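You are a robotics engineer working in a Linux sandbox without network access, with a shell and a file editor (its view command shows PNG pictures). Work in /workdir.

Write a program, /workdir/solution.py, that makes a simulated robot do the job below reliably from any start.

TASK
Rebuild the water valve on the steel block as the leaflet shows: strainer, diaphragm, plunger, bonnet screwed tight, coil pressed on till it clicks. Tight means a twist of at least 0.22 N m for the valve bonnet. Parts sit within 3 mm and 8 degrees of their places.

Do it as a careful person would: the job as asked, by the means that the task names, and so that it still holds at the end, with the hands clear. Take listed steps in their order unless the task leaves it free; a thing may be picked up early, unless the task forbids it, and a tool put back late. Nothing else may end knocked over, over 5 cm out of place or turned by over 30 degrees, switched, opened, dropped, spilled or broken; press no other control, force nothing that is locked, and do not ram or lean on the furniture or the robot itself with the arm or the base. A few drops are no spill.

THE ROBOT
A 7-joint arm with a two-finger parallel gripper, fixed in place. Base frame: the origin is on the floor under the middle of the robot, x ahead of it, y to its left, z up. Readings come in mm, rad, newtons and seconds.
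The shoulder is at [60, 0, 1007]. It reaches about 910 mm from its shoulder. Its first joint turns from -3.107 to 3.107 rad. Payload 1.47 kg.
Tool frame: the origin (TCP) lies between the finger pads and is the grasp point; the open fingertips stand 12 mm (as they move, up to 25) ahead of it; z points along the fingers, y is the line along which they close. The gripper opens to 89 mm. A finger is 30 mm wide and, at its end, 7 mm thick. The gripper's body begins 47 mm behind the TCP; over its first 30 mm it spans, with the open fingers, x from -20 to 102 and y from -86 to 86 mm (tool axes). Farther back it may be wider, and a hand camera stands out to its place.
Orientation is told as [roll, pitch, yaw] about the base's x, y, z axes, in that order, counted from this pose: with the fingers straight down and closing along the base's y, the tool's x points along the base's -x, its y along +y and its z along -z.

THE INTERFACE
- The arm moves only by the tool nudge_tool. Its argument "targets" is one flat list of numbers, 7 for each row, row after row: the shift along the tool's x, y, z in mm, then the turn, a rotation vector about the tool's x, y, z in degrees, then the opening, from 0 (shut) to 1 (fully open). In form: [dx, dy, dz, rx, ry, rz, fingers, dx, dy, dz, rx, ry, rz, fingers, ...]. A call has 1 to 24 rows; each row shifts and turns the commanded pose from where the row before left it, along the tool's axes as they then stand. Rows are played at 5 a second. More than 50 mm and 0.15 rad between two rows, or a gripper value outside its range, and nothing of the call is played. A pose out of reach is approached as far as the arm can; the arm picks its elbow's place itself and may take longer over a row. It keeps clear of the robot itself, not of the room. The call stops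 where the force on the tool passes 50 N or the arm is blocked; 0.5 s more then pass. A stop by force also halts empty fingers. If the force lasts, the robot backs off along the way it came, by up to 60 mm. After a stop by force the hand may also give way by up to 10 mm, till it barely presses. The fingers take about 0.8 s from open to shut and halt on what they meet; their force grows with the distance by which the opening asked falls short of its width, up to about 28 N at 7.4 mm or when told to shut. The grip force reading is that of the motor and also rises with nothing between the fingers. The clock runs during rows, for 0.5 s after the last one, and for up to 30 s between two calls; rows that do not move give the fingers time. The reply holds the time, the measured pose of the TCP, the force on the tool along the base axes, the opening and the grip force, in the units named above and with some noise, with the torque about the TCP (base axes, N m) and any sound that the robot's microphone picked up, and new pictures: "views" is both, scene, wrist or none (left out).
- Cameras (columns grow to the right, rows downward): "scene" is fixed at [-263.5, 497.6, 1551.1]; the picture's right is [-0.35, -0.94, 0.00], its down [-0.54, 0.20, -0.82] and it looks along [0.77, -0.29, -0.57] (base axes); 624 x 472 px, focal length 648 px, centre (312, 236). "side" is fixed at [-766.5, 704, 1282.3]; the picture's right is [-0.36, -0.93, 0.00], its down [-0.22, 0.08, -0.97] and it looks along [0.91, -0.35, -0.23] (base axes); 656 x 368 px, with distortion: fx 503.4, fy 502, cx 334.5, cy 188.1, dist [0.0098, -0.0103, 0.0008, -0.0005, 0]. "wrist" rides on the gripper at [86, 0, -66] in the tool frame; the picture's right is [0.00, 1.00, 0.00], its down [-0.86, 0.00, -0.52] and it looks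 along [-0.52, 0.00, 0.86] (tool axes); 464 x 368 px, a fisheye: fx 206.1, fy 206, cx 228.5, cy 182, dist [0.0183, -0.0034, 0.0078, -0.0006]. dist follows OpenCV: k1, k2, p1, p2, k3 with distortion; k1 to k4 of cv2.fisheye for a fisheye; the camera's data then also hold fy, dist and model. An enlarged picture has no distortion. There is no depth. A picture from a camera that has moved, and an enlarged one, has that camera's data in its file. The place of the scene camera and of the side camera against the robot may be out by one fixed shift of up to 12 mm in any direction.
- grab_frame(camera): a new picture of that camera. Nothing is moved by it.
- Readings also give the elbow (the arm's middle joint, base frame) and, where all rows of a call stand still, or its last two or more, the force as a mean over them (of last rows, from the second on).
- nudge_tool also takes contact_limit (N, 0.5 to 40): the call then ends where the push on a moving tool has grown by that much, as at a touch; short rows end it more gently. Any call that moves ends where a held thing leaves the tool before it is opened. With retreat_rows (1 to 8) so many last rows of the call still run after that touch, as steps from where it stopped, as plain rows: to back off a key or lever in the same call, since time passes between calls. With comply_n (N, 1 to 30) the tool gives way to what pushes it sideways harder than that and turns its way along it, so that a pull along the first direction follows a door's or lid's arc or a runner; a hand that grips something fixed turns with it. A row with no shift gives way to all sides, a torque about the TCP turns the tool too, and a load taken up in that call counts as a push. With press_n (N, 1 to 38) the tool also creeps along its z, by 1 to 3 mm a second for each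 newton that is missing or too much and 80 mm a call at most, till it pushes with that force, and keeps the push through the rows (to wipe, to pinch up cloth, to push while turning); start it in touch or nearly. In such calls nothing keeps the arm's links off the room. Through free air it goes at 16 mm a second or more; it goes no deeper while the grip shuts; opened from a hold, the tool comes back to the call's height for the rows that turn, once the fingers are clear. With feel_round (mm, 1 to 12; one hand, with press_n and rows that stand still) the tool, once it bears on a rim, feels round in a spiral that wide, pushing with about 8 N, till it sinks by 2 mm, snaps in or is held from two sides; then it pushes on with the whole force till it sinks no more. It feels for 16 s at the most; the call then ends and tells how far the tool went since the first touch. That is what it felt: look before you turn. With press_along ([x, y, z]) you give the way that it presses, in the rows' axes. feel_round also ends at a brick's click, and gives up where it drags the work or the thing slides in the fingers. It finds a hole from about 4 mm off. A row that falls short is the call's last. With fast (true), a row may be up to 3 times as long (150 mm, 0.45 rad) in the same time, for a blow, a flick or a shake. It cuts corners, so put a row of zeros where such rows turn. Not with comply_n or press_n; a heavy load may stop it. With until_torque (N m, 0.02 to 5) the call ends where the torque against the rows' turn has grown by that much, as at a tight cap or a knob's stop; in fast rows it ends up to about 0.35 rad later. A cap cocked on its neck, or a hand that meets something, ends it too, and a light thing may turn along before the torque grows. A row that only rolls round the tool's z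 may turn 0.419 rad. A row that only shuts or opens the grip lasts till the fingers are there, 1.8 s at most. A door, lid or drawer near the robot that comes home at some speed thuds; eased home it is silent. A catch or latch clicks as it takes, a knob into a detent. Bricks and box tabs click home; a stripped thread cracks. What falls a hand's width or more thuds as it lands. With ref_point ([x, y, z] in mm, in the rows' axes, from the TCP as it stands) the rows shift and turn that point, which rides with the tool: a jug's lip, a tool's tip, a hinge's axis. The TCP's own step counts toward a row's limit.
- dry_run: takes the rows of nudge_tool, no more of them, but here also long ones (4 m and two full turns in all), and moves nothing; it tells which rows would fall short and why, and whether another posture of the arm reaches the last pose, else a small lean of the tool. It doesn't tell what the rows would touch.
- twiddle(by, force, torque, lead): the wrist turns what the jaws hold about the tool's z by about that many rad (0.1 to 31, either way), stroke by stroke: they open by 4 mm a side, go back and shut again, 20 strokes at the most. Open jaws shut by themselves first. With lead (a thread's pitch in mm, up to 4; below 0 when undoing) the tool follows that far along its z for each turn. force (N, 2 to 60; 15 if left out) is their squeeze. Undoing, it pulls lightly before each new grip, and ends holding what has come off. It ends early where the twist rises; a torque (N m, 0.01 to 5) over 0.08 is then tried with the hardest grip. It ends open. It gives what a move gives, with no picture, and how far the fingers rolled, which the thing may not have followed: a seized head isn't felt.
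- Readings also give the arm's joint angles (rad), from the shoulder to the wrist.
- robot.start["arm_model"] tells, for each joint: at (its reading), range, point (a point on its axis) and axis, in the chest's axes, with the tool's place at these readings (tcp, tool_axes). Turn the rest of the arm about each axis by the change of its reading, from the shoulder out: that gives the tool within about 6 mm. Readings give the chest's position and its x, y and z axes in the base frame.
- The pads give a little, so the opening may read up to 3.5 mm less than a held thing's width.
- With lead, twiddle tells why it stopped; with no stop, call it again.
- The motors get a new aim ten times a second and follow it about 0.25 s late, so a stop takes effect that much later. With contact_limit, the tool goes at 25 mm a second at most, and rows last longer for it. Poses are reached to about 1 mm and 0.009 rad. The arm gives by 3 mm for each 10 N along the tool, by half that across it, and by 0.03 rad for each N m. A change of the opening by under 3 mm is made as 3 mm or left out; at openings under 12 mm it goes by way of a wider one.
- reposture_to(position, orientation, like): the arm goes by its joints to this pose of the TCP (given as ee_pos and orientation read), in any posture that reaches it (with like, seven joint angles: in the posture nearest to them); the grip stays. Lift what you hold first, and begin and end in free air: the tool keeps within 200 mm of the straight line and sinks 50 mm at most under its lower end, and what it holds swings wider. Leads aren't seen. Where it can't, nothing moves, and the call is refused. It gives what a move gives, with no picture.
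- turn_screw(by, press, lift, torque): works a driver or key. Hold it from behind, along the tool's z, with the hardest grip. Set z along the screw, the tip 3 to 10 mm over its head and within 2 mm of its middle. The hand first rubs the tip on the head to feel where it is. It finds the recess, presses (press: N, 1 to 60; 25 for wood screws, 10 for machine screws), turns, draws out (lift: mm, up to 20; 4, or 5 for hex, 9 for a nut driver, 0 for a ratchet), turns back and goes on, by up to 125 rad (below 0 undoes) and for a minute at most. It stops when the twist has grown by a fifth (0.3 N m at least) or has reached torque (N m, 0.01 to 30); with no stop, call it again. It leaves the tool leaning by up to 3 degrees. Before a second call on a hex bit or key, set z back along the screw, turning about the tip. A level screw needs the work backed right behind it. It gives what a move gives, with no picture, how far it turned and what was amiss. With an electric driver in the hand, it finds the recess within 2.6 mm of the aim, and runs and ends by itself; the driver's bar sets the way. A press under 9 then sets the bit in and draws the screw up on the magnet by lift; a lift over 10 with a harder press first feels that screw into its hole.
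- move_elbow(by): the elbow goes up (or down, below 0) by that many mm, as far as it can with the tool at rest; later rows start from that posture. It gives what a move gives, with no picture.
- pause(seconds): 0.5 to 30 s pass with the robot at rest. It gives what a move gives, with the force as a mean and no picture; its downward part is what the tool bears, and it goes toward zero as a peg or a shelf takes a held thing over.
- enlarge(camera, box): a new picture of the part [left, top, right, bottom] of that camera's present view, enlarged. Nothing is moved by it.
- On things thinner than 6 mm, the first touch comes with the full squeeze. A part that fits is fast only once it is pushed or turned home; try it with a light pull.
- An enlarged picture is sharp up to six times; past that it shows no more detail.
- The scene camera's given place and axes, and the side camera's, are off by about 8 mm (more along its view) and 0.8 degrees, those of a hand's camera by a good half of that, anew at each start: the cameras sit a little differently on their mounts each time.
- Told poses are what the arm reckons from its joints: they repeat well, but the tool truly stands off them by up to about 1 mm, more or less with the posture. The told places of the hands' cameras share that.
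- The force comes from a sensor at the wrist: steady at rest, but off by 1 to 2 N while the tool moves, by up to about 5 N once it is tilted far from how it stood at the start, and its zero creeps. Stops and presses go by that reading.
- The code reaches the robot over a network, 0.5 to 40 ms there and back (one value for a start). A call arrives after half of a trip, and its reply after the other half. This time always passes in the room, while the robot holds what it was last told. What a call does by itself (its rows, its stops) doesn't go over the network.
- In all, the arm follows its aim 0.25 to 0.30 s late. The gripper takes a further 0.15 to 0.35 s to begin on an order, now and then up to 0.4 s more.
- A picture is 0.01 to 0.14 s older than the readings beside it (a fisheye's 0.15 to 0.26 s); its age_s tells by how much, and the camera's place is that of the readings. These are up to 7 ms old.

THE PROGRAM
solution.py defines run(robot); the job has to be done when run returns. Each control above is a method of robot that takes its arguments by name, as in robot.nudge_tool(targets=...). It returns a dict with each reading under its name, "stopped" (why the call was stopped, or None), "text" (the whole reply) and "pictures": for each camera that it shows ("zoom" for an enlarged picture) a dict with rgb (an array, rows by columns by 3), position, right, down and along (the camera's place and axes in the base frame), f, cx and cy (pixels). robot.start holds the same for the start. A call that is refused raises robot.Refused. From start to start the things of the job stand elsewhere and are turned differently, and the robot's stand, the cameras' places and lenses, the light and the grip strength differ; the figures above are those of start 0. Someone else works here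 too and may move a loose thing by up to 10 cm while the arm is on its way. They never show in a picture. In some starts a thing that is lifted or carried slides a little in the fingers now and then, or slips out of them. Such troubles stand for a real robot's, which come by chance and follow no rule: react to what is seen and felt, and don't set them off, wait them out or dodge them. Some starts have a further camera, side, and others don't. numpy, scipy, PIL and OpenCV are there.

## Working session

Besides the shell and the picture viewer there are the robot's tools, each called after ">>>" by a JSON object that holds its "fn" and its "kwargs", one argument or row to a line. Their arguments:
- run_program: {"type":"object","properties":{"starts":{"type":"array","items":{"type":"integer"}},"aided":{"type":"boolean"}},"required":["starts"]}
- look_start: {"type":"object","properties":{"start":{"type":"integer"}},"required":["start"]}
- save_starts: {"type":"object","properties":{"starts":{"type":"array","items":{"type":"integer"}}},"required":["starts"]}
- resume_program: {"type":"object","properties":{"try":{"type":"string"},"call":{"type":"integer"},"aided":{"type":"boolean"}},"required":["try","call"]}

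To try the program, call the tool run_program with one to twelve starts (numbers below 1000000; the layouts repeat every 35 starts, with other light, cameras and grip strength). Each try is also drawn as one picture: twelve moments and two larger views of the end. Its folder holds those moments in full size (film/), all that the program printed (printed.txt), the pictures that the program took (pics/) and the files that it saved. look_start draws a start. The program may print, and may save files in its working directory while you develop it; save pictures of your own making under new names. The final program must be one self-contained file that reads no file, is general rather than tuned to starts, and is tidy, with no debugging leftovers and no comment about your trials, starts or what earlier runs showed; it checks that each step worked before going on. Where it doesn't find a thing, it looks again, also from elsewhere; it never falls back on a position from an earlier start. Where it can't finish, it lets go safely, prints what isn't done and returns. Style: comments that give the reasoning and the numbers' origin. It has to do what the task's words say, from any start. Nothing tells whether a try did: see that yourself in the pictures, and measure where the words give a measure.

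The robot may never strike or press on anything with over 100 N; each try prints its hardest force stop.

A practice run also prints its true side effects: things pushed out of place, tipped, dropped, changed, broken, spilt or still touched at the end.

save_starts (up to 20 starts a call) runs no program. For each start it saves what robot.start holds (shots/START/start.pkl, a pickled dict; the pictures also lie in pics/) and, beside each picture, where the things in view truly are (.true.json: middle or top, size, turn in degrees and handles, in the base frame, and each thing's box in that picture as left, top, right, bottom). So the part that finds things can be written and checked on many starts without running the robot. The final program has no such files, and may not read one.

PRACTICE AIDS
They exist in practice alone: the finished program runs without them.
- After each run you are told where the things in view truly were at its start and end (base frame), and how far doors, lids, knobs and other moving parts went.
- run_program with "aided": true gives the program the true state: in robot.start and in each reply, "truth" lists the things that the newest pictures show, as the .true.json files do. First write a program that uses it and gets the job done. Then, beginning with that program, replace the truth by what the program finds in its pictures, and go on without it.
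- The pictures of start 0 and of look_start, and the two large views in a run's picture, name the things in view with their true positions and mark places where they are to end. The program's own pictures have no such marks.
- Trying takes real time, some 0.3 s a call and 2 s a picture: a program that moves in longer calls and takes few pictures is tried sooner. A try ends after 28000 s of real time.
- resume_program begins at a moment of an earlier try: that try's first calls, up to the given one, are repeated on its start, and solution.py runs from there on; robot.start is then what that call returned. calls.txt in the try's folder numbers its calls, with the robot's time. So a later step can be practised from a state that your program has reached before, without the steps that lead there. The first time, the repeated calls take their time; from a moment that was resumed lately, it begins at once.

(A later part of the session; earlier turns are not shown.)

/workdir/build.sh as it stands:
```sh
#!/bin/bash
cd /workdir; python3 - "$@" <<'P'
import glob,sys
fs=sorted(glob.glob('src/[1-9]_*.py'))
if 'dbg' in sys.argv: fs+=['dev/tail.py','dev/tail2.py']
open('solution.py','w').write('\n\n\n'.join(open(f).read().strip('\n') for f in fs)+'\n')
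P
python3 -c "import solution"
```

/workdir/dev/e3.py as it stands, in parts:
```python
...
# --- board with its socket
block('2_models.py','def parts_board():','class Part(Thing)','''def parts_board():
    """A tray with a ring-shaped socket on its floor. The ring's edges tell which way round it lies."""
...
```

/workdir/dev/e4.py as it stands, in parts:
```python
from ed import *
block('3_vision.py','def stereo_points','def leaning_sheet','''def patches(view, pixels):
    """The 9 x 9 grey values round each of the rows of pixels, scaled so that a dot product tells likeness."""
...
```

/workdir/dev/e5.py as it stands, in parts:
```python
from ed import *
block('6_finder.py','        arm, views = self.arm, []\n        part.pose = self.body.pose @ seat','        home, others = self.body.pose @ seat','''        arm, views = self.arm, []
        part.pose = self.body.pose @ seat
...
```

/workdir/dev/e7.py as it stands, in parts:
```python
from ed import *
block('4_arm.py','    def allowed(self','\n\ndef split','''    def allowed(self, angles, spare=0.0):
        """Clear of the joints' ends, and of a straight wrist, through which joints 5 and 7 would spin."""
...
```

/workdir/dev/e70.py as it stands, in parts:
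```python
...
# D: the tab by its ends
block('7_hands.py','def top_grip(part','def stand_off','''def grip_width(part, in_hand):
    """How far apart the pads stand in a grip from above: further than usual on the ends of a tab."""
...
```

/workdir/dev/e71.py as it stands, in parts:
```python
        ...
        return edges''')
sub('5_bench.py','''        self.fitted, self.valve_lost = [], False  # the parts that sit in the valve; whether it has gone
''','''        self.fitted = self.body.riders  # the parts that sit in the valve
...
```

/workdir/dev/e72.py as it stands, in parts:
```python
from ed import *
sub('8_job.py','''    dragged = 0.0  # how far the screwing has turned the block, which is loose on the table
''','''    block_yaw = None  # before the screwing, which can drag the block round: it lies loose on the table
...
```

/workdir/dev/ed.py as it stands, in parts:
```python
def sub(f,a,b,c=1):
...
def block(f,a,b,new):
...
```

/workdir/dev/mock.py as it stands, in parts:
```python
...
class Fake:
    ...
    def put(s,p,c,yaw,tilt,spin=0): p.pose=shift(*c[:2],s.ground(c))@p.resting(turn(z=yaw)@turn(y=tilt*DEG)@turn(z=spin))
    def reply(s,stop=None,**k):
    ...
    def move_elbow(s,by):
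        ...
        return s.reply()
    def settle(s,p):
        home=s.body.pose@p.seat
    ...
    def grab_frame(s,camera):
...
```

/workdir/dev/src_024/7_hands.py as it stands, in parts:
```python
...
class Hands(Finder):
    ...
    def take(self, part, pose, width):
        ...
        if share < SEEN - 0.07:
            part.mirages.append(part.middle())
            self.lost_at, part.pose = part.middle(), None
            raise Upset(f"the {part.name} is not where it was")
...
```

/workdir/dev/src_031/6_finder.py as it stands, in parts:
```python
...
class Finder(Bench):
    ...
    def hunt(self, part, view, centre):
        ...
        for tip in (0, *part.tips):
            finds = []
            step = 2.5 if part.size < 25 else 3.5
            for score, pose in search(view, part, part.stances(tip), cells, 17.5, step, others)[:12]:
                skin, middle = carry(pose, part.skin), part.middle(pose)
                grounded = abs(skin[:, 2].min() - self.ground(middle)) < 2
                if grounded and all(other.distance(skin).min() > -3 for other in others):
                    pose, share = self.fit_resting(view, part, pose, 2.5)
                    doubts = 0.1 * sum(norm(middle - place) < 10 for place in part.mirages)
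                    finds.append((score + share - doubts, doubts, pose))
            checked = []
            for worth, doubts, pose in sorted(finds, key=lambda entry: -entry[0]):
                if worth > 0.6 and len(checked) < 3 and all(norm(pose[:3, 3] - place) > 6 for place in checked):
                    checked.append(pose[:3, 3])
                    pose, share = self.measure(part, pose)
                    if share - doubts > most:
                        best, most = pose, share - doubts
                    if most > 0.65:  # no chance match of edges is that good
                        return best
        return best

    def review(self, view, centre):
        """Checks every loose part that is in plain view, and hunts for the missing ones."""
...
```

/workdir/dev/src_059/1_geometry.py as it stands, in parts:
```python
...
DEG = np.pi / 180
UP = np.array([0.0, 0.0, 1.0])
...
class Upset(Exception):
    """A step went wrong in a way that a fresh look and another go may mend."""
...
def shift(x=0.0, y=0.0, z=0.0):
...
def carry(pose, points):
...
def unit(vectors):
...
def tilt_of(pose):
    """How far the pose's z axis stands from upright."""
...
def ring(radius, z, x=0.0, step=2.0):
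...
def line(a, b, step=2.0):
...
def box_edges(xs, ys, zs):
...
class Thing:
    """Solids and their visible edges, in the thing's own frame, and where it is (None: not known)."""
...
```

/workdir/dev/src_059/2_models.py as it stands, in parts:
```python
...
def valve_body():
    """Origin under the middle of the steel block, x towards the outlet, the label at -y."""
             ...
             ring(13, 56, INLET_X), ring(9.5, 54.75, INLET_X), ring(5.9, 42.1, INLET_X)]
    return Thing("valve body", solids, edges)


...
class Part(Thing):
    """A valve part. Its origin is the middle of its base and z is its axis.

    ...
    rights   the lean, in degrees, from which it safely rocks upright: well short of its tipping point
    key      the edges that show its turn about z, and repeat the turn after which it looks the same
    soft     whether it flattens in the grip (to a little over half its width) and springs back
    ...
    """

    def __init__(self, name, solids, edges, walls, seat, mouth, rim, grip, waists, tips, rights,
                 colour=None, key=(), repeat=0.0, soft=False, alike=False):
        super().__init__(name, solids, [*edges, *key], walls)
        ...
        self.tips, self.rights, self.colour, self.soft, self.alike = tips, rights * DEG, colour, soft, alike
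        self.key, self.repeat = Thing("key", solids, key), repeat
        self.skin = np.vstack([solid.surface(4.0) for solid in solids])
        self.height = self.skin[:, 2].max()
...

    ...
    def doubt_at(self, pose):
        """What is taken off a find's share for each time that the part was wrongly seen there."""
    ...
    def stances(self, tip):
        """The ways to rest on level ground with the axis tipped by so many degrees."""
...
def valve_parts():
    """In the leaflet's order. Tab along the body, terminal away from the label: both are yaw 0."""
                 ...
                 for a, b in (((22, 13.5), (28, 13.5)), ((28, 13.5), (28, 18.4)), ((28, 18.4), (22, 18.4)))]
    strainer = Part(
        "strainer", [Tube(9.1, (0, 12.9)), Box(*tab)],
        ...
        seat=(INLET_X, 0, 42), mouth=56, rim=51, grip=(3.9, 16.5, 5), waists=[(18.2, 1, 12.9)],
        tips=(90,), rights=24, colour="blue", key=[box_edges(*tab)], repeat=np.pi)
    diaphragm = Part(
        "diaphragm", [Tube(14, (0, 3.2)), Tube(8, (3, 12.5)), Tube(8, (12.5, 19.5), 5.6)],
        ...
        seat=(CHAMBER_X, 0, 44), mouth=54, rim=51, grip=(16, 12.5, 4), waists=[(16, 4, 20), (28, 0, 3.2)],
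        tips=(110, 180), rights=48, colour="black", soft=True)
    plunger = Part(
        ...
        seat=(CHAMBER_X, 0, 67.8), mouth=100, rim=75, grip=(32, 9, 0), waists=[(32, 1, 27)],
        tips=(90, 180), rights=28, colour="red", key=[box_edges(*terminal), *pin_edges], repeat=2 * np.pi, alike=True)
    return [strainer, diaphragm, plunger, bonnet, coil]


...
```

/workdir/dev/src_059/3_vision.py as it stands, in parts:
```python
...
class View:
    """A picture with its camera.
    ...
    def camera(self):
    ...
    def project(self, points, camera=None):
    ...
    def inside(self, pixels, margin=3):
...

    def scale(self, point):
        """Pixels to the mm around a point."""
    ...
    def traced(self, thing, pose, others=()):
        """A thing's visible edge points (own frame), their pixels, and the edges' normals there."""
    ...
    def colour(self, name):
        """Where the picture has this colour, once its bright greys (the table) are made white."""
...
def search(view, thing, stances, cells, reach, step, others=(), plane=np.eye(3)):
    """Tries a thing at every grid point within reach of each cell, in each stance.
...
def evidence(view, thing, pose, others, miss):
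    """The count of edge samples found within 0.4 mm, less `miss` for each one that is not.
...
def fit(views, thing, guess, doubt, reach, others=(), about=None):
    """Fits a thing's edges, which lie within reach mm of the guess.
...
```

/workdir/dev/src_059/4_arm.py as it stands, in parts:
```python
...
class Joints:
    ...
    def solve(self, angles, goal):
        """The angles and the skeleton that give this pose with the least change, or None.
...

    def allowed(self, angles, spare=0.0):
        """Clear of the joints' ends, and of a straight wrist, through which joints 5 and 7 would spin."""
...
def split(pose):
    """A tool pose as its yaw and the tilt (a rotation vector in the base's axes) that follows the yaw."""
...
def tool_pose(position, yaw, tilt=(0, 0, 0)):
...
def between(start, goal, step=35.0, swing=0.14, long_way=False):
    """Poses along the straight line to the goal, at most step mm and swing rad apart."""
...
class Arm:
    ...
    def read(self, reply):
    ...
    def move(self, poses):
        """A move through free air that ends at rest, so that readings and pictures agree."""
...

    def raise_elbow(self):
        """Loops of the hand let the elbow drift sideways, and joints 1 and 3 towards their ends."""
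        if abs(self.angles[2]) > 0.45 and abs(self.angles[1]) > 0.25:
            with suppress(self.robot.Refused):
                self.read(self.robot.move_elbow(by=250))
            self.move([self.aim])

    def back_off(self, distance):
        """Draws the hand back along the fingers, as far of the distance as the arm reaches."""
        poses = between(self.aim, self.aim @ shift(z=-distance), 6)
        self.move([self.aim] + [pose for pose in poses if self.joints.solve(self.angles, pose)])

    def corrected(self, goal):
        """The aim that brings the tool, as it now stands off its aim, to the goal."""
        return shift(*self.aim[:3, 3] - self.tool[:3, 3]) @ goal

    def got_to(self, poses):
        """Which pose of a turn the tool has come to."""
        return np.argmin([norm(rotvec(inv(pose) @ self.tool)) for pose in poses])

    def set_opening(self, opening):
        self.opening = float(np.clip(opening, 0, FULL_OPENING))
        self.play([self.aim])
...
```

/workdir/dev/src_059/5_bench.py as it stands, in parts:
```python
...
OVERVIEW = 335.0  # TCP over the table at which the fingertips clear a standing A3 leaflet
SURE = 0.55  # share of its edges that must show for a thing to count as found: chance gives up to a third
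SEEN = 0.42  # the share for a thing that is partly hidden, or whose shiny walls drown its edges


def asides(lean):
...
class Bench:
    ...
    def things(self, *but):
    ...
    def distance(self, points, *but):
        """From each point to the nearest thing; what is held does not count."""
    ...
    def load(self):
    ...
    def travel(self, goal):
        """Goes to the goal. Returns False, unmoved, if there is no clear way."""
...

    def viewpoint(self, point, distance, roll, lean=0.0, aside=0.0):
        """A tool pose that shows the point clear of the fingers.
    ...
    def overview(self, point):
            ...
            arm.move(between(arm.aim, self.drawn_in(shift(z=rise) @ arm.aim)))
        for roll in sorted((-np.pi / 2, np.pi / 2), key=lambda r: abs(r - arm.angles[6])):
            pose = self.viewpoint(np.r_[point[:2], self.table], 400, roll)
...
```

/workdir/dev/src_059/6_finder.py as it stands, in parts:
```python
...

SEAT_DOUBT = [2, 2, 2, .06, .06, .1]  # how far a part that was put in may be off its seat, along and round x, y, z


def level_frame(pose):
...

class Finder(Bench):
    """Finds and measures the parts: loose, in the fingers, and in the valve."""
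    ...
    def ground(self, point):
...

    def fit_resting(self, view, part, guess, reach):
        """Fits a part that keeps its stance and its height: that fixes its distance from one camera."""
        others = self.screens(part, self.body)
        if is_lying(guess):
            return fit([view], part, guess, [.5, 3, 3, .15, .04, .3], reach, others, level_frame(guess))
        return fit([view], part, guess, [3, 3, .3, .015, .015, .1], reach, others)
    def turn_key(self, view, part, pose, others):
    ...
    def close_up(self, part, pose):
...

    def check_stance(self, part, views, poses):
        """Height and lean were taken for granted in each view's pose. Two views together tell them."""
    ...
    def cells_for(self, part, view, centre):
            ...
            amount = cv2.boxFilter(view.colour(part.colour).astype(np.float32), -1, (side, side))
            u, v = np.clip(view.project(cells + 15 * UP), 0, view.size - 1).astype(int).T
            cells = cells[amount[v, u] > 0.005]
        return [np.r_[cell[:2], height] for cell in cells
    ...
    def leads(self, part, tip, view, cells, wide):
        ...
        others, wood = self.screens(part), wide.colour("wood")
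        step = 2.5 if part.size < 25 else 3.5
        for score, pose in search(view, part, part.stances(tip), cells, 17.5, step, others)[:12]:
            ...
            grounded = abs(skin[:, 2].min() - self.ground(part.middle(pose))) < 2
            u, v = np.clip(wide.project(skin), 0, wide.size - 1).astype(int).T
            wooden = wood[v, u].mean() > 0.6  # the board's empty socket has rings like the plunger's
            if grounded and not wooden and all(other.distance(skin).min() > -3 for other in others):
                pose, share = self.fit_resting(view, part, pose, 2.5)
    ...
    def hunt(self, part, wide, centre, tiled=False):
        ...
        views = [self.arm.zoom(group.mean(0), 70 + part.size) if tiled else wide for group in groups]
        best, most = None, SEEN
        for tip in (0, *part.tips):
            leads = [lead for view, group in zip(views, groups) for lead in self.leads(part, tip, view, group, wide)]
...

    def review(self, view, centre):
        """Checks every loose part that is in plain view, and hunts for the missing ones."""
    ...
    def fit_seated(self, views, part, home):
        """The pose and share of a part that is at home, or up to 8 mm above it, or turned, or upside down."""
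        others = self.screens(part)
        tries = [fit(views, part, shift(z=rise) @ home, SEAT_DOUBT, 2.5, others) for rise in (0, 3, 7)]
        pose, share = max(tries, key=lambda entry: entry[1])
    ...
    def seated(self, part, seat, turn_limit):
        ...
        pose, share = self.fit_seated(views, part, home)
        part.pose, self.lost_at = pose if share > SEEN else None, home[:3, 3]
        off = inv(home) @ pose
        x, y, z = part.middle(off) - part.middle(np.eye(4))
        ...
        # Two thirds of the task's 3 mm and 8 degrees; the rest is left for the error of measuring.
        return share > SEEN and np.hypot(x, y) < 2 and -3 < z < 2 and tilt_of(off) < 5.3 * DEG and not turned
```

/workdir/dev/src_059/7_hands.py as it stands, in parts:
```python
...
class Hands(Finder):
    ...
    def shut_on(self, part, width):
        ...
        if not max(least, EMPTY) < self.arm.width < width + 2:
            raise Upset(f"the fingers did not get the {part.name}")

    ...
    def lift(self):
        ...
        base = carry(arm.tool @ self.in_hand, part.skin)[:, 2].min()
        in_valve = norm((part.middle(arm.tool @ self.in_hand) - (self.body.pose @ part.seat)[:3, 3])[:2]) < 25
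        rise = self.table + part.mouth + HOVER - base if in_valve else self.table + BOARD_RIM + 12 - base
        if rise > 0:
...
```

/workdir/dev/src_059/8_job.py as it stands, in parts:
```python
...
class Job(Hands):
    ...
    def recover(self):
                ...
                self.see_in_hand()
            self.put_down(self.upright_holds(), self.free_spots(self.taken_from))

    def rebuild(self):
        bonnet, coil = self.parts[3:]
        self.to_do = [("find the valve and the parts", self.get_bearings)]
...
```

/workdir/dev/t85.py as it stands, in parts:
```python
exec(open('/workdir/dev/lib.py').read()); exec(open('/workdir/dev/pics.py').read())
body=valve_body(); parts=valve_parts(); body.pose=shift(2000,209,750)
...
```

```bash
cd /workdir/dev; cat > e1.py <<'P'
from ed import *
sub('2_models.py','tips=(90,), rights=24, colour="blue"','tips=(90, 116), rights=24, colour="blue"')
sub('5_bench.py','''SEEN = 0.42  # the share for a thing that is partly hidden, or whose shiny walls drown its edges
''','''SEEN = 0.42  # the share for a thing that is partly hidden, or whose shiny walls drown its edges
CERTAIN = 0.64  # the share that no look-alike gives: an empty seat's rings are good for 0.53, its part for 0.7 at least
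''')
sub('6_finder.py','''class Finder(Bench):''','''def spaced(poses, gap):
    """Those of the poses that are not within gap of an earlier one."""
    kept = []
    for pose in poses:
        if all(norm((pose - other)[:2, 3]) > gap for other in kept):
            kept.append(pose)
    return kept


class Finder(Bench):''')
sub('6_finder.py','''    def fit_resting(self, view, part, guess, reach):
        """Fits a part that keeps its stance and its height: that fixes its distance from one camera."""
        others = self.screens(part, self.body)
''','''    def ports(self):
        """The floors of the inlet and the chamber, where a part that falls may be caught."""
        return [self.body.pose @ part.seat for part in self.parts[:2]]

    def fit_resting(self, view, part, guess, reach):
        """Fits a part that keeps its stance and its height: that fixes its distance from one camera."""
        others = self.screens(part)
''')
sub('6_finder.py','''        others = self.screens(part, self.body)
        yaws =''','''        others = self.screens(part)
        yaws =''')
sub('6_finder.py','''        others = self.screens(part, self.body)
        pose, share = fit(views, part, guess, [2, 2, 2, .1, .1, .1], 1.5, others, shift(*middle))
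''','''        pose, share = fit(views, part, guess, [2, 2, 2, .1, .1, .1], 1.5, self.screens(part), shift(*middle))
''')
sub('6_finder.py','''    def check_stance(self, part, views, poses):''','''    def fit_any_way(self, views, part, floor):
        """The pose and share of a part that is propped or wedged near a point of the floor. Every tilt is tried."""
        def refit(guess):
            return fit(views, part, guess, [3, 3, 3, .15, .15, .15], 2, others, shift(*part.middle(guess)))

        others, tries = self.screens(part), [(shift(*floor), 0.0)]
        for tip in range(0, 181, 15):
            for _, pose in search(views[0], part, part.stances(tip), [floor], 12, 1.5, others):
                middle = part.middle(pose)
                sight = np.outer((1, 0, 0), unit(middle - views[0].eye))
                for view in views[1:]:  # this one tells where the part is along the first one's line of sight
                    for _, pose in search(view, part, [shift(*-middle) @ pose], [middle], 24, 1.5, others, sight):
                        middle = part.middle(pose)
                tries.append(refit(pose))
        pose, _ = max(tries, key=lambda entry: entry[1])
        return refit(self.turn_key(views[0], part, pose, others) if part.repeat else pose)

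    def check_stance(self, part, views, poses):''')
P
python3 e1.py; cat > t86.py <<'P'
exec(open('/workdir/dev/lib.py').read())
names=['strainer','diaphragm','plunger','bonnet','coil']
class Me(Finder):
    def __init__(s,o): s.o=o
    def screens(s,*p): return s.o
R={};N={}
for f in sorted(glob.glob('/workdir/runs/04*/log.pkl'))[int(sys.argv[1])::4]:
    L=pickle.load(open(f,'rb')); done=set()
    for i,l in enumerate(L):
        F=[x for x in l['fits'] if list(x['doubt'])==SEAT_DOUBT]
        if not F: continue
        b=max(F,key=lambda x:x['share'])
        k=names.index(b['name'])+1
        if k in done or b['share']<.6: continue
        done.add(k)
        parts=valve_parts(); body=valve_body(); P={p.name:p for p in parts}; P['valve body']=body
        oth=[]
        for n,p in b['others']:
            if n in P: P[n].pose=p; oth.append(P[n])
        vs=[View(L[j]['pic'],L[j]['mend']) for j in (i-2,i)]; part=parts[k-1]; t=time.time()
        r=[Me(oth).fit_any_way(v,part,(body.pose@part.seat)[:3,3]) for v in (vs,vs[:1])]
        print('true',part.name,[f'{s:.2f} d{norm(part.middle(p)-part.middle(b["pose"])):.1f} t{tilt_of(p)/DEG:.0f}' for p,s in r],round(time.time()-t))
        if k==5: continue
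        parts[k-1].pose=b['pose']; oth.append(parts[k-1])
        for part in [parts[k]]+[parts[0]]*(k==1):
            o=[x for x in oth if x is not part]
            vs=[View(L[j]['pic'],L[j]['mend']) for j in ((i-3,i-1) if k in(1,3,4) else (i-2,i))]
            fl=(body.pose@parts[k].seat)[:3,3]
            r=[Me(o).fit_any_way(v,part,fl) for v in (vs,vs[:1],vs[1:])]
            print('    empty',part.name,[f'{s:.2f} t{tilt_of(p)/DEG:.0f}' for p,s in r],flush=True)
    del L
P
(python3 t86.py 0 > /tmp/a0.txt 2>&1 & python3 t86.py 2 > /tmp/a2.txt 2>&1; wait); cat /tmp/a0.txt /tmp/a2.txt | sort
```

```text
    empty bonnet ['0.19 t2', '0.39 t4', '0.28 t141']
    empty bonnet ['0.25 t2', '0.31 t176', '0.37 t138']
    empty bonnet ['0.25 t27', '0.39 t13', '0.29 t49']
    empty bonnet ['0.26 t15', '0.24 t16', '0.17 t163']
    empty bonnet ['0.27 t89', '0.32 t16', '0.20 t124']
    empty bonnet ['0.28 t1', '0.28 t3', '0.30 t147']
    empty bonnet ['0.30 t3', '0.25 t168', '0.29 t105']
    empty bonnet ['0.31 t4', '0.32 t159', '0.26 t117']
    empty bonnet ['0.34 t1', '0.45 t174', '0.34 t107']
    empty bonnet ['0.34 t10', '0.35 t156', '0.47 t140']
    empty bonnet ['0.34 t16', '0.34 t3', '0.23 t140']
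    empty bonnet ['0.38 t179', '0.32 t15', '0.31 t154']
    empty coil ['0.24 t177', '0.41 t3', '0.33 t29']
    empty coil ['0.24 t37', '0.36 t2', '0.44 t34']
    empty coil ['0.31 t38', '0.43 t175', '0.50 t34']
    empty coil ['0.32 t14', '0.28 t12', '0.48 t151']
    empty coil ['0.34 t148', '0.25 t25', '0.32 t7']
    empty coil ['0.35 t157', '0.38 t175', '0.35 t33']
    empty coil ['0.36 t176', '0.16 t1', '0.33 t152']
    empty coil ['0.37 t162', '0.22 t150', '0.29 t29']
    empty coil ['0.37 t177', '0.30 t3', '0.37 t31']
    empty coil ['0.41 t159', '0.34 t2', '0.33 t150']
    empty coil ['0.43 t164', '0.38 t176', '0.25 t46']
    empty coil ['0.45 t175', '0.27 t163', '0.31 t30']
    empty diaphragm ['0.56 t172', '0.65 t171', '0.48 t146']
    empty diaphragm ['0.66 t144', '0.84 t134', '0.72 t141']
    empty diaphragm ['0.74 t176', '0.62 t176', '0.83 t127']
    empty diaphragm ['0.78 t178', '0.84 t177', '0.55 t177']
    empty diaphragm ['0.80 t178', '0.62 t169', '0.65 t177']
    empty diaphragm ['0.81 t175', '0.86 t123', '0.66 t150']
    empty diaphragm ['0.85 t170', '0.70 t168', '0.70 t132']
    empty diaphragm ['0.86 t171', '0.84 t177', '0.77 t176']
    empty diaphragm ['0.90 t175', '0.83 t177', '0.73 t178']
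    empty diaphragm ['0.91 t175', '0.84 t177', '0.76 t176']
    empty diaphragm ['0.91 t176', '0.80 t119', '0.76 t178']
    empty diaphragm ['0.91 t177', '0.83 t173', '0.82 t178']
    empty plunger ['0.56 t169', '0.73 t179', '0.52 t145']
    empty plunger ['0.57 t11', '0.74 t4', '0.61 t149']
    empty plunger ['0.58 t175', '0.62 t179', '0.41 t37']
    empty plunger ['0.61 t168', '0.67 t174', '0.67 t136']
    empty plunger ['0.62 t168', '0.55 t179', '0.60 t136']
    empty plunger ['0.62 t180', '0.39 t3', '0.70 t160']
    empty plunger ['0.63 t163', '0.58 t155', '0.49 t138']
    empty plunger ['0.64 t166', '0.58 t177', '0.68 t144']
    empty plunger ['0.64 t172', '0.69 t179', '0.77 t153']
    empty plunger ['0.67 t170', '0.71 t173', '0.67 t155']
    empty plunger ['0.71 t149', '0.63 t177', '0.58 t164']
    empty plunger ['0.72 t150', '0.70 t159', '0.68 t32']
    empty strainer ['0.21 t165', '0.47 t175', '0.58 t124']
    empty strainer ['0.31 t157', '0.32 t145', '0.40 t132']
    empty strainer ['0.31 t163', '0.45 t171', '0.61 t143']
    empty strainer ['0.33 t154', '0.42 t153', '0.56 t133']
    empty strainer ['0.36 t167', '0.37 t172', '0.43 t162']
    empty strainer ['0.41 t143', '0.25 t167', '0.43 t135']
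    empty strainer ['0.41 t158', '0.48 t149', '0.38 t133']
    empty strainer ['0.41 t175', '0.46 t165', '0.62 t141']
    empty strainer ['0.42 t127', '0.49 t165', '0.65 t164']
    empty strainer ['0.48 t127', '0.56 t156', '0.48 t140']
    empty strainer ['0.51 t147', '0.38 t23', '0.35 t159']
    empty strainer ['0.63 t151', '0.47 t157', '0.38 t159']
true bonnet ['0.66 d0.6 t1', '0.63 d1.0 t0'] 4
true bonnet ['0.68 d0.9 t0', '0.61 d0.5 t0'] 6
true bonnet ['0.72 d0.3 t0', '0.56 d0.3 t0'] 5
true bonnet ['0.73 d0.5 t0', '0.52 d0.8 t0'] 5
true bonnet ['0.74 d0.8 t0', '0.63 d0.6 t0'] 6
true bonnet ['0.79 d1.1 t1', '0.67 d0.6 t0'] 6
true bonnet ['0.80 d0.8 t0', '0.66 d0.5 t0'] 4
true bonnet ['0.81 d0.1 t0', '0.72 d0.1 t0'] 6
true bonnet ['0.81 d0.5 t0', '0.69 d0.7 t0'] 6
true bonnet ['0.83 d0.6 t0', '0.71 d0.6 t0'] 6
true bonnet ['0.84 d0.1 t0', '0.70 d0.4 t0'] 4
true bonnet ['0.85 d1.1 t0', '0.78 d0.6 t0'] 4
true coil ['0.80 d0.2 t180', '0.57 d4.5 t165'] 13
true coil ['0.83 d0.2 t180', '0.80 d0.5 t177'] 12
true coil ['0.86 d0.6 t0', '0.79 d0.9 t0'] 12
true coil ['0.89 d0.6 t0', '0.72 d0.8 t179'] 13
true coil ['0.92 d1.3 t0', '0.76 d1.2 t0'] 12
true diaphragm ['0.85 d0.1 t1', '0.88 d1.0 t1'] 5
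true diaphragm ['0.90 d0.6 t0', '0.91 d0.6 t0'] 6
true diaphragm ['0.93 d0.2 t0', '0.90 d1.5 t1'] 4
true diaphragm ['0.93 d0.3 t0', '0.93 d0.8 t0'] 4
true diaphragm ['0.94 d0.3 t0', '0.85 d1.7 t1'] 4
true diaphragm ['0.94 d1.2 t1', '0.90 d0.7 t1'] 5
true diaphragm ['0.95 d0.5 t0', '0.87 d1.2 t2'] 4
true diaphragm ['0.95 d0.7 t1', '0.84 d0.9 t1'] 6
true diaphragm ['0.95 d1.2 t0', '0.91 d0.7 t0'] 4
true diaphragm ['0.96 d0.2 t0', '0.92 d0.5 t0'] 5
true diaphragm ['0.97 d0.2 t0', '0.93 d0.5 t0'] 5
true diaphragm ['0.98 d1.0 t0', '0.94 d1.1 t0'] 4
true plunger ['0.85 d1.0 t178', '0.92 d2.1 t172'] 5
true plunger ['0.90 d0.4 t180', '0.93 d0.5 t0'] 6
true plunger ['0.91 d0.7 t180', '0.80 d1.3 t176'] 6
true plunger ['0.93 d0.3 t180', '0.88 d1.1 t180'] 6
true plunger ['0.93 d0.4 t180', '0.90 d0.4 t180'] 5
true plunger ['0.93 d0.5 t180', '0.84 d0.5 t0'] 5
true plunger ['0.93 d0.7 t0', '0.87 d0.7 t180'] 6
true plunger ['0.94 d0.3 t0', '0.89 d0.4 t180'] 6
true plunger ['0.94 d0.7 t0', '0.89 d0.3 t180'] 6
true plunger ['0.94 d1.5 t180', '0.89 d1.0 t180'] 4
true plunger ['0.95 d0.2 t0', '0.85 d2.1 t174'] 4
true plunger ['0.96 d0.7 t180', '0.93 d0.5 t180'] 5
true strainer ['0.82 d14.6 t162', '0.53 d7.3 t9'] 10
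true strainer ['0.86 d11.3 t173', '0.82 d3.1 t0'] 7
true strainer ['0.90 d11.7 t175', '0.83 d0.8 t1'] 9
true strainer ['0.90 d12.2 t179', '0.61 d2.0 t173'] 9
true strainer ['0.91 d12.0 t173', '0.73 d1.7 t178'] 10
true strainer ['0.92 d0.5 t0', '0.86 d0.6 t0'] 7
true strainer ['0.92 d0.9 t0', '0.83 d1.6 t0'] 9
true strainer ['0.93 d0.0 t0', '0.73 d2.3 t171'] 10
true strainer ['0.93 d0.4 t0', '0.89 d0.3 t0'] 7
true strainer ['0.94 d0.7 t1', '0.81 d1.1 t0'] 8
true strainer ['0.95 d0.8 t1', '0.71 d3.4 t6'] 7
true strainer ['0.95 d12.1 t174', '0.91 d0.3 t0'] 8
```

```bash
cd /workdir/dev; cat > e2.py <<'P'
from ed import *
sub('2_models.py','''    key      the edges that show its turn''','''    colour   the name of its colour, and paint lines on the faces that have it
    key      the edges that show its turn''')
sub('2_models.py','colour=None, key=(), repeat=0.0','colour=None, paint=(), key=(), repeat=0.0')
sub('2_models.py','''        self.key, self.repeat = Thing("key", solids, key), repeat
''','''        self.paint, self.key, self.repeat = Thing("paint", solids, paint), Thing("key", solids, key), repeat
''')
sub('2_models.py','''    strainer = Part(''','''    tab_lines = [line((-6, y, z), (6, y, z)) for y, z in ((0, 26.4), *product((-1.95, 1.95), (17, 23)))]
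    strainer = Part(''')
sub('2_models.py','colour="blue", key','colour="blue", paint=tab_lines, key')
sub('2_models.py','colour="black", soft','colour="black", paint=[ring(11, 0), ring(11, 3.2)], soft')
sub('2_models.py','''colour="red", key=[box_edges(*terminal), *pin_edges], repeat=2 * np.pi, alike=True)''','''colour="red", paint=[ring(12.5, 0), ring(12.5, 28)],
        key=[box_edges(*terminal), *pin_edges], repeat=2 * np.pi, alike=True)''')
block('6_finder.py','    def fit_any_way','    def check_stance','''    def fit_any_way(self, views, part, floor):
        """The pose and share of a part that is propped or wedged near a point of the floor: every tilt is tried.

        Among so many tries some fit the rings of other things. So the part's colour must show as well.
        """
        def refit(guess):
            return fit(views, part, guess, [3, 3, 3, .15, .15, .15], 2, others, shift(*part.middle(guess)))

        def painted(pose):
            shown = [view.read(mask, view.traced(part.paint, pose, others)[1]) for view, mask in zip(views, masks)]
            return not masks or np.hstack(shown).sum() > 3 + 0.6 * np.hstack(shown).size

        masks = [view.colour(part.colour) for view in views if part.colour]
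        others, tries = self.screens(part), []
        for tip in range(0, 181, 15):
            for _, pose in search(views[0], part, part.stances(tip), [floor], 12, 1.5, others):
                middle = part.middle(pose)
                sight = np.outer((1, 0, 0), unit(middle - views[0].eye))
                for view in views[1:]:  # this one tells where the part is along the first one's line of sight
                    for _, pose in search(view, part, [shift(*-middle) @ pose], [middle], 24, 1.5, others, sight):
                        middle = part.middle(pose)
                tries.append(refit(pose)[0])
        tries = list(filter(painted, tries))
        if not tries:
            return None, 0.0
        pose = max(tries, key=lambda guess: sum(evidence(view, part, guess, others, miss=1) for view in views))
        return refit(self.turn_key(views[0], part, pose, others) if part.repeat else pose)

''')
sub('3_vision.py','''    def scale(self, point):''','''    def read(self, image, pixels):
        """The values of an image of this picture's size at the pixels."""
        u, v = np.clip(pixels, 0, self.size - 1).astype(int).T
        return image[v, u]

    def scale(self, point):''')
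sub('6_finder.py','''            u, v = np.clip(view.project(cells + 15 * UP), 0, view.size - 1).astype(int).T
            cells = cells[amount[v, u] > 0.005]''','''            cells = cells[view.read(amount, view.project(cells + 15 * UP)) > 0.005]''')
sub('6_finder.py','''            u, v = np.clip(wide.project(skin), 0, wide.size - 1).astype(int).T
            wooden = wood[v, u].mean() > 0.6  # the board's empty socket has rings like the plunger's
''','''            wooden = wide.read(wood, wide.project(skin)).mean() > 0.6  # the empty socket has rings like a plunger
''')
P
python3 e2.py; sed -i 's/\[f.{s:.2f} d{norm(part.middle(p)-part.middle(b\["pose"\])):.1f} t{tilt_of(p)\/DEG:.0f}. for p,s in r\]/[s and f"{s:.2f} d{norm(part.middle(p)-part.middle(b[chr(112)+chr(111)+chr(115)+chr(101)])):.1f} t{tilt_of(p)\/DEG:.0f}" for p,s in r]/; s/\[f.{s:.2f} t{tilt_of(p)\/DEG:.0f}. for p,s in r\]/[s and f"{s:.2f} t{tilt_of(p)\/DEG:.0f}" for p,s in r]/' t86.py
(python3 t86.py 0 > /tmp/a0.txt 2>&1 & python3 t86.py 2 > /tmp/a2.txt 2>&1; wait); cat /tmp/a0.txt /tmp/a2.txt | sort | grep -v bonnet
```

```text
    empty coil [0.0, 0.0, 0.0]
    empty coil [0.0, 0.0, 0.0]
    empty coil [0.0, 0.0, 0.0]
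    empty coil [0.0, 0.0, 0.0]
    empty coil [0.0, 0.0, 0.0]
    empty coil [0.0, 0.0, 0.0]
    empty coil [0.0, 0.0, 0.0]
    empty coil [0.0, 0.0, 0.0]
    empty coil [0.0, 0.0, 0.0]
    empty coil [0.0, 0.0, 0.0]
    empty coil [0.0, 0.0, 0.0]
    empty coil [0.0, 0.0, 0.0]
    empty diaphragm ['0.23 t44', 0.0, 0.0]
    empty diaphragm ['0.34 t47', 0.0, 0.0]
    empty diaphragm ['0.36 t104', 0.0, '0.19 t71']
    empty diaphragm ['0.37 t35', 0.0, 0.0]
    empty diaphragm [0.0, 0.0, '0.31 t84']
    empty diaphragm [0.0, 0.0, 0.0]
    empty diaphragm [0.0, 0.0, 0.0]
    empty diaphragm [0.0, 0.0, 0.0]
    empty diaphragm [0.0, 0.0, 0.0]
    empty diaphragm [0.0, 0.0, 0.0]
    empty diaphragm [0.0, 0.0, 0.0]
    empty diaphragm [0.0, 0.0, 0.0]
    empty plunger ['0.32 t122', '0.60 t1', '0.51 t143']
    empty plunger ['0.47 t131', '0.73 t179', '0.52 t145']
    empty plunger ['0.48 t168', '0.52 t3', '0.67 t36']
    empty plunger ['0.53 t165', '0.75 t175', '0.61 t149']
    empty plunger ['0.61 t168', '0.74 t12', '0.67 t136']
    empty plunger ['0.61 t170', '0.63 t177', '0.63 t141']
    empty plunger ['0.62 t168', '0.58 t156', '0.60 t136']
    empty plunger ['0.62 t180', '0.73 t9', '0.67 t20']
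    empty plunger ['0.63 t163', '0.58 t155', '0.49 t138']
    empty plunger ['0.64 t172', '0.40 t12', '0.66 t27']
    empty plunger ['0.67 t170', '0.71 t173', '0.67 t155']
    empty plunger ['0.72 t150', '0.70 t159', '0.69 t148']
    empty strainer [0.0, 0.0, 0.0]
    empty strainer [0.0, 0.0, 0.0]
    empty strainer [0.0, 0.0, 0.0]
    empty strainer [0.0, 0.0, 0.0]
    empty strainer [0.0, 0.0, 0.0]
    empty strainer [0.0, 0.0, 0.0]
    empty strainer [0.0, 0.0, 0.0]
    empty strainer [0.0, 0.0, 0.0]
    empty strainer [0.0, 0.0, 0.0]
    empty strainer [0.0, 0.0, 0.0]
    empty strainer [0.0, 0.0, 0.0]
    empty strainer [0.0, 0.0, 0.0]
true coil ['0.76 d0.7 t180', '0.75 d0.8 t179'] 12
true coil ['0.80 d0.2 t180', '0.57 d4.5 t165'] 12
true coil ['0.83 d0.2 t180', '0.80 d0.5 t177'] 13
true coil ['0.89 d0.6 t0', '0.72 d0.8 t179'] 12
true coil ['0.92 d1.3 t0', '0.60 d1.8 t179'] 13
true diaphragm ['0.85 d0.1 t1', '0.88 d1.0 t1'] 5
true diaphragm ['0.90 d0.6 t0', '0.91 d0.6 t0'] 5
true diaphragm ['0.93 d0.2 t0', '0.90 d1.5 t1'] 4
true diaphragm ['0.93 d0.3 t0', '0.93 d0.8 t0'] 5
true diaphragm ['0.94 d0.3 t0', '0.85 d1.7 t1'] 5
true diaphragm ['0.94 d1.2 t1', '0.90 d0.7 t1'] 5
true diaphragm ['0.95 d0.5 t0', '0.87 d1.2 t2'] 5
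true diaphragm ['0.95 d0.7 t1', '0.84 d0.9 t1'] 5
true diaphragm ['0.95 d1.2 t0', '0.91 d0.7 t0'] 4
true diaphragm ['0.96 d0.2 t0', '0.92 d0.5 t0'] 5
true diaphragm ['0.97 d0.2 t0', '0.93 d0.5 t0'] 5
true diaphragm ['0.97 d1.0 t0', '0.94 d1.1 t0'] 4
true plunger ['0.85 d1.0 t178', '0.92 d2.1 t172'] 5
true plunger ['0.90 d0.4 t180', '0.93 d0.5 t0'] 5
true plunger ['0.90 d0.7 t0', '0.75 d1.3 t4'] 5
true plunger ['0.91 d0.3 t180', '0.90 d0.3 t0'] 5
true plunger ['0.93 d0.3 t180', '0.88 d1.1 t180'] 5
true plunger ['0.93 d0.4 t180', '0.90 d0.3 t0'] 5
true plunger ['0.93 d0.5 t180', '0.84 d0.5 t0'] 5
true plunger ['0.93 d0.7 t0', '0.87 d0.7 t0'] 5
true plunger ['0.94 d0.7 t0', '0.88 d0.3 t0'] 5
true plunger ['0.94 d1.5 t180', '0.89 d1.0 t180'] 5
true plunger ['0.95 d0.2 t180', '0.85 d2.1 t6'] 5
true plunger ['0.96 d0.7 t180', '0.93 d0.6 t0'] 5
true strainer ['0.62 d2.3 t11', 0.0] 8
true strainer ['0.69 d2.2 t21', '0.83 d1.6 t0'] 8
true strainer ['0.83 d0.8 t2', 0.0] 8
true strainer ['0.87 d0.4 t0', '0.83 d0.8 t1'] 8
true strainer ['0.89 d0.3 t0', 0.0] 8
true strainer ['0.90 d1.2 t0', '0.82 d3.1 t0'] 8
true strainer ['0.91 d0.5 t0', '0.91 d0.3 t0'] 8
true strainer ['0.92 d0.5 t0', 0.0] 7
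true strainer ['0.93 d0.0 t0', '0.77 d1.4 t5'] 9
true strainer ['0.93 d0.4 t0', '0.89 d0.3 t0'] 8
true strainer ['0.94 d0.7 t1', '0.81 d1.1 t0'] 8
true strainer ['0.95 d0.8 t1', 0.0] 7
```

```bash
cd /workdir/dev; cat > e3.py <<'P'
from ed import *
sub('2_models.py','line((-6, y, z), (6, y, z)) for','line((-6, y, z), (6, y, z), 1) for')
block('6_finder.py','    def fit_any_way','    def check_stance','''    def fit_any_way(self, views, part, floor):
        """The pose and share of a part that is propped or wedged near a point of the floor: every tilt is tried.

        Among so many tries some fit the rings of other things. So the part's colour must show
        where it should, and a part that has none must at least be clear of those things.
        """
        def refit(guess):
            return fit(views, part, guess, [3, 3, 3, .15, .15, .15], 2, others, shift(*part.middle(guess)))

        def likely(guess):
            if not part.colour:
                return self.distance(carry(guess, part.skin), part).min() > -2
            shown = [view.read(mask, view.traced(part.paint, guess, others)[1]) for view, mask in zip(views, masks)]
            return np.hstack(shown).sum() > 2 + 0.6 * np.hstack(shown).size

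        masks = [view.colour(part.colour) for view in views if part.colour]
        others, tries = self.screens(part), []
        for tip in range(0, 181, 15):
            for _, pose in search(views[0], part, part.stances(tip), [floor], 12, 1.5, others):
                middle = part.middle(pose)
                sight = np.outer((1, 0, 0), unit(middle - views[0].eye))
                for view in views[1:]:  # this one tells where the part is along the first one's line of sight
                    for _, pose in search(view, part, [shift(*-middle) @ pose], [middle], 24, 1.5, others, sight):
                        middle = part.middle(pose)
                pose, share = refit(pose)
                if part.repeat and share > SEEN:
                    pose, share = refit(self.turn_key(views[0], part, pose, others))
                if likely(pose):
                    tries.append((sum(evidence(view, part, pose, others, miss=1) for view in views), pose, share))
        return max(tries, key=lambda entry: entry[0])[1:] if tries else (shift(*floor), 0.0)

''')
block('6_finder.py','''        best, most = None, SEEN
''','    def review','''        finds = []
        for tip in (0, *part.tips):
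            leads = [lead for view, group in zip(views, groups) for lead in self.leads(part, tip, view, group, wide)]
            leads.sort(key=lambda entry: -entry[0])
            for guess in spaced([pose for worth, pose in leads if worth > 0.6], 6)[:3]:
                pose, share = self.measure(part, guess)
                finds.append((share - part.doubt_at(pose), pose))
                if finds[-1][0] > CERTAIN:
                    return pose
        # It may rest in none of its usual ways: where it half fitted, or in the valve.
        finds.sort(key=lambda entry: -entry[0])
        middles = [part.middle(pose) for share, pose in finds if tiled or share > SEEN]
        floors = spaced([shift(*middle[:2], self.ground(middle)) for middle in middles], 12)[:4]
        for floor in [pose[:3, 3] for pose in floors + self.ports() * tiled]:
            if wide.inside(wide.project(floor)):
                pose, share = self.fit_any_way([self.close_up(part, shift(*floor))], part, floor)
                if share - part.doubt_at(pose) > CERTAIN:
                    return pose
        return finds[0][1] if finds and finds[0][0] > SEEN else None

''')
sub('6_finder.py','''        part.pose, self.lost_at = pose if share > SEEN else None, home[:3, 3]
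''','''        found = share > (CERTAIN if part.size < SMALL else SEEN)
        if not found:
            pose, share = self.fit_any_way(views, part, home[:3, 3])
            found = share > CERTAIN
        part.pose, self.lost_at = pose if found else None, home[:3, 3]
''')
sub('6_finder.py','return share > SEEN and np.hypot(x, y) < 2','return found and np.hypot(x, y) < 2')
sub('6_finder.py','step = 2.5 if part.size < 25 else 3.5','step = 2.5 if part.size < SMALL else 3.5')
sub('6_finder.py','''along and round x, y, z
''','''along and round x, y, z
SMALL = 25.0  # the size under which a part has rings much like those of an empty seat
''')
sub('7_hands.py','''        in_valve = norm((part.middle(arm.tool @ self.in_hand) - (self.body.pose @ part.seat)[:3, 3])[:2]) < 25
''','''        middle = part.middle(arm.tool @ self.in_hand)
        in_valve = any(norm(middle[:2] - port[:2, 3]) < 25 for port in self.ports())
''')
sub('7_hands.py','''            raise Upset(f"the fingers did not get''','''            part.mirages.append(part.middle())
            raise Upset(f"the fingers did not get''')
P
python3 e3.py; sed -i 's/    def screens(s,\*p): return s.o/    def screens(s,*p): return s.o\n    def distance(s,P,*b): return np.min([o.distance(P) for o in s.o],axis=0)/' t86.py
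(python3 t86.py 0 > /tmp/a0.txt 2>&1 & python3 t86.py 2 > /tmp/a2.txt 2>&1; wait); cat /tmp/a0.txt /tmp/a2.txt | sort | grep -v "true bonnet\|true diaphragm\|true plunger\|0.0, 0.0, 0.0"
```

```text
    empty bonnet ['0.11 t87', '0.42 t3', 0.0]
    empty bonnet ['0.12 t177', '0.19 t30', 0.0]
    empty bonnet ['0.14 t179', '0.24 t1', '0.23 t28']
    empty bonnet ['0.14 t89', 0.0, 0.0]
    empty bonnet ['0.24 t149', '0.32 t15', '0.29 t120']
    empty bonnet [0.0, '0.26 t15', '0.16 t164']
    empty bonnet [0.0, '0.29 t0', 0.0]
    empty bonnet [0.0, '0.29 t15', '0.15 t29']
    empty bonnet [0.0, '0.30 t15', '0.16 t28']
    empty bonnet [0.0, '0.33 t15', '0.21 t32']
    empty bonnet [0.0, '0.34 t16', 0.0]
    empty bonnet [0.0, '0.38 t2', '0.13 t105']
    empty diaphragm ['0.20 t44', 0.0, 0.0]
    empty diaphragm ['0.35 t104', '0.16 t86', '0.22 t72']
    empty diaphragm ['0.37 t47', 0.0, '0.43 t102']
    empty diaphragm ['0.38 t33', 0.0, '0.32 t88']
    empty diaphragm ['0.40 t34', 0.0, 0.0]
    empty diaphragm ['0.42 t35', 0.0, 0.0]
    empty plunger ['0.27 t83', 0.0, '0.49 t174']
    empty plunger [0.0, '0.25 t116', '0.39 t16']
    empty plunger [0.0, '0.26 t66', '0.54 t162']
    empty plunger [0.0, '0.29 t67', '0.10 t113']
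    empty plunger [0.0, '0.31 t118', '0.41 t176']
    empty plunger [0.0, '0.31 t121', '0.20 t57']
    empty plunger [0.0, '0.32 t47', '0.29 t178']
    empty plunger [0.0, '0.38 t135', '0.29 t120']
    empty plunger [0.0, '0.43 t15', '0.48 t13']
    empty plunger [0.0, 0.0, '0.18 t71']
    empty plunger [0.0, 0.0, '0.30 t32']
    empty plunger [0.0, 0.0, '0.41 t1']
true coil ['0.86 d0.6 t0', '0.75 d0.8 t179'] 16
true coil ['0.89 d0.2 t0', '0.61 d1.3 t180'] 15
true coil ['0.89 d0.6 t0', '0.69 d2.8 t11'] 15
true coil ['0.91 d0.3 t0', '0.80 d0.5 t177'] 14
true coil ['0.92 d1.3 t0', '0.76 d1.2 t0'] 14
true strainer ['0.62 d2.3 t11', 0.0] 9
true strainer ['0.83 d0.8 t2', 0.0] 8
true strainer ['0.87 d0.4 t0', '0.77 d0.9 t0'] 9
true strainer ['0.89 d0.3 t0', '0.58 d3.9 t8'] 9
true strainer ['0.90 d1.2 t0', '0.82 d3.1 t0'] 8
true strainer ['0.91 d0.5 t0', '0.91 d0.3 t0'] 8
true strainer ['0.92 d0.5 t0', '0.86 d0.6 t0'] 9
true strainer ['0.92 d0.9 t0', '0.83 d1.6 t0'] 8
true strainer ['0.93 d0.0 t0', '0.77 d1.4 t5'] 9
true strainer ['0.93 d0.4 t0', '0.89 d0.3 t0'] 9
true strainer ['0.94 d0.7 t1', '0.81 d1.1 t0'] 9
true strainer ['0.95 d0.8 t1', '0.40 d3.7 t58'] 10
```

```bash
cd /workdir/dev; cat > e4.py <<'P'
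from ed import *
sub('4_arm.py','''    def allowed(self, angles''','''    def unwound(self, pose):
        """The angles for a pose with the elbow up and joint 3 near zero, or None."""
        outward = heading(pose[:3, 3] - self.shoulder)
        solved = self.solve(np.array([outward, 0.2, 0, 1.8, 0, 1.2, wrap(outward - np.pi - split(pose)[0])]), pose)
        return solved and solved[0]

    def allowed(self, angles''')
block('4_arm.py','    def raise_elbow','    def back_off','''    def raise_elbow(self):
        """Loops of the hand let the elbow drift sideways, and joints 1 and 3 towards their ends.

        Joint 2 keeps its sign as the elbow rises. With the wrong sign, joint 3 would go to its end and not to zero.
        """
        up = self.joints.unwound(self.aim)
        if abs(self.angles[2]) > 0.45 and abs(self.angles[1]) > 0.25 and up is not None and up[1] * self.angles[1] > 0:
            with suppress(self.robot.Refused):
                self.read(self.robot.move_elbow(by=250))
            self.move([self.aim])

    def unwind(self):
        """Brings joint 3 back to zero, at a pose where the upper arm can stand upright."""
        angles = Rotation.from_matrix(self.aim[:3, :3] @ FINGERS_DOWN).as_euler("xyz")
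        with suppress(self.robot.Refused):
            self.read(self.robot.move_elbow(by=250))
        with suppress(self.robot.Refused):
            self.read(self.robot.reposture_to(position=self.aim[:3, 3].tolist(), orientation=angles.tolist(),
                                              like=self.joints.unwound(self.aim).tolist()))
        self.move([self.aim])

''')
sub('5_bench.py','''    def viewpoint(self, point''','''    def unwind(self):
        """Joints 1 and 3 can wind up against each other. With the upper arm upright they share
        one axis, so there, high over the table, they unwind while the rest of the arm stays put."""
        arm, shoulder = self.arm, self.arm.joints.shoulder
        if abs(arm.angles[2]) > 0.8:
            outward, roll = heading(arm.aim[:3, 3] - shoulder), np.clip(arm.angles[6], -2, 2)
            foot = shift(*shoulder[:2], self.table + OVERVIEW + 30) @ turn(z=outward)
            poses = [foot @ tool_pose((radius, 0, 0), -np.pi - roll) for radius in range(400, 550, 10)]
            if self.travel(min(poses, key=lambda pose: abs(arm.joints.unwound(pose)[1]))):
                arm.unwind()

    def viewpoint(self, point''')
sub('5_bench.py','''        for roll in sorted((-np.pi / 2''','''        self.unwind()
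        for roll in sorted((-np.pi / 2''')
sub('8_job.py','''            self.put_down(self.upright_holds(), self.free_spots(self.taken_from))

    def rebuild''','''            self.put_down(self.upright_holds(), self.free_spots(self.taken_from))
        self.unwind()

    def rebuild''')
sub('../dev/mock.py','''    def settle(s,p):''','''    def reposture_to(s,position,orientation,like):
        s.q=s.j.solve(np.array(like),s.pose)[0]; print('FAKE: reposture',s.q); return s.reply()
    def settle(s,p):''')
P
python3 e4.py; cat > hook_unwind.py <<'P'

def run(robot):
    robot.start.setdefault('pictures',{})['wrist']=robot.grab_frame(camera='wrist')['pictures']['wrist']
    class Spy:
        def __init__(s): s.start=robot.start; s.Refused=robot.Refused
        def __getattr__(s,n):
            def g(**k):
                try: r=getattr(robot,n)(**k)
                except robot.Refused as e: print(n,'refused',e); raise
                print(n,r['t'],r['ee_pos'],r['orientation'],r['joint angles'],r['stopped'],r['text'][:300] if n=='reposture_to' else ''); return r
            return g
    j=Job(Spy()); j.table=750; j.arm.back_off(60); j.unwind(); print(j.arm.aim[:3,3])
    j.arm.move(between(j.arm.aim,shift(50,30,-20)@j.arm.aim)); print(j.arm.aim[:3,3])
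P
cd ..; ./build.sh; cat dev/hook_unwind.py >> solution.py
```

```text
(no output)
```

>>> {"fn": "resume_program", "kwargs": {
  "try": "059_start219",
  "call": 548,
  "aided": true
}}

```text
start 219: the program ran to its end; ended at 849 s after 8 calls; force stops 0; side effects: none; picture: runs/063_start219/film.png
truly, at the start (base frame, mm): water valve body middle [331.0, 452.0, 778.0], turned -144.0 degrees; inlet strainer middle [445.0, 306.0, 771.0], turned 14.0 degrees; valve diaphragm middle [502.0, 283.0, 768.0], turned -39.0 degrees; valve plunger middle [548.0, 245.0, 772.0], turned -39.0 degrees; valve bonnet middle [507.0, 359.0, 786.0], turned -39.0 degrees; solenoid coil middle [573.0, 306.0, 772.0], turned -39.0 degrees; valve parts board middle [524.0, 309.0, 757.0], turned -39.0 degrees
truly, at the end (base frame, mm): water valve body middle [321.0, 446.0, 778.0], turned -160.0 degrees; inlet strainer middle [360.0, 460.0, 805.0], turned 21.0 degrees; valve bonnet middle [302.0, 439.0, 822.0], turned 87.0 degrees; solenoid coil middle [573.0, 305.0, 772.0], turned -30.0 degrees; valve parts board middle [524.0, 309.0, 757.0], turned -39.0 degrees; water valve leaflet middle [498.0, 625.0, 883.0], turned -48.0 degrees
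nudge_tool 838.0 [570.0, 302.8, 882.9] [-0.005, 0.0, 1.051] [-2.101, -0.574, 2.512, 1.62, 0.37, 1.068, 2.398] None 
nudge_tool 840.6 [464.1, 238.6, 1115.2] [0.001, 0.0, 1.669] [-1.843, 0.021, 2.386, 1.632, -0.012, 1.525, 2.016] None 
nudge_tool 841.7 [464.0, 241.2, 1115.2] [0.002, 0.0, 1.677] [-1.84, 0.014, 2.384, 1.627, -0.009, 1.527, 2.009] None 
move_elbow 842.6 [464.0, 241.2, 1115.3] [0.002, 0.0, 1.677] [-1.84, 0.014, 2.384, 1.628, -0.009, 1.527, 2.009] None 
reposture_to 846.0 [463.9, 240.2, 1114.6] [0.003, 0.0, 1.679] [-1.829, 0.016, 2.374, 1.63, -0.01, 1.527, 2.007] None t: 846.0
ee_pos: [463.9, 240.2, 1114.6]
orientation: [0.003, 0.0, 1.679]
wrist_force: [-0.3, -0.3, 0.5]
ft_torque: [0.04, -0.08, -0.01]
width: 45.3
finger_force: 0.0
joint angles: [-1.829, 0.016, 2.374, 1.63, -0.01, 1.527, 2.007]
elbow: [103.9, 23.0, 1300.9]
chest position: [0.0, 0.1, 1007.1]
chest 
nudge_tool 847.1 [463.9, 240.2, 1114.6] [0.003, 0.0, 1.679] [-1.829, 0.016, 2.374, 1.63, -0.01, 1.527, 2.007] None 
[ 464.05225025  240.10255782 1114.9999001 ]
nudge_tool 848.5 [514.1, 270.3, 1094.4] [0.003, 0.0, 1.679] [-1.909, -0.264, 2.306, 1.436, 0.195, 1.531, 1.868] None 
[ 514.04146996  270.09992136 1095.00249795]
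```

```bash
cd /workdir; cat > dev/hook_unwind2.py <<'P'

def run(robot):
    robot.start.setdefault('pictures',{})['wrist']=robot.grab_frame(camera='wrist')['pictures']['wrist']
    j=Job(robot); j.table=750; arm=j.arm
    for d in 0,40,-40,100,-100:
        pose=shift(*d*unit((arm.aim[:3,3]-arm.joints.shoulder)*(1,1,0)))@arm.aim
        like=arm.joints.unwound(pose)
        try:
            r=robot.reposture_to(position=pose[:3,3].tolist(),orientation=Rotation.from_matrix(pose[:3,:3]@FINGERS_DOWN).as_euler('xyz').tolist(),like=like.tolist())
            print(d,like.round(2),r['t'],r['ee_pos'],r['joint angles'],r['text'][-250:] if d==0 else '')
        except robot.Refused as e: print(d,'refused',e)
P
./build.sh; cat dev/hook_unwind2.py >> solution.py; cat runs/063_start219/calls.txt | tail -9
```

```text
548 834.8 s nudge_tool
549 834.8 s grab_frame
550 838.0 s nudge_tool
551 840.6 s nudge_tool
552 841.7 s nudge_tool
553 842.6 s move_elbow
554 846.0 s reposture_to
555 847.1 s nudge_tool
556 848.5 s nudge_tool
```

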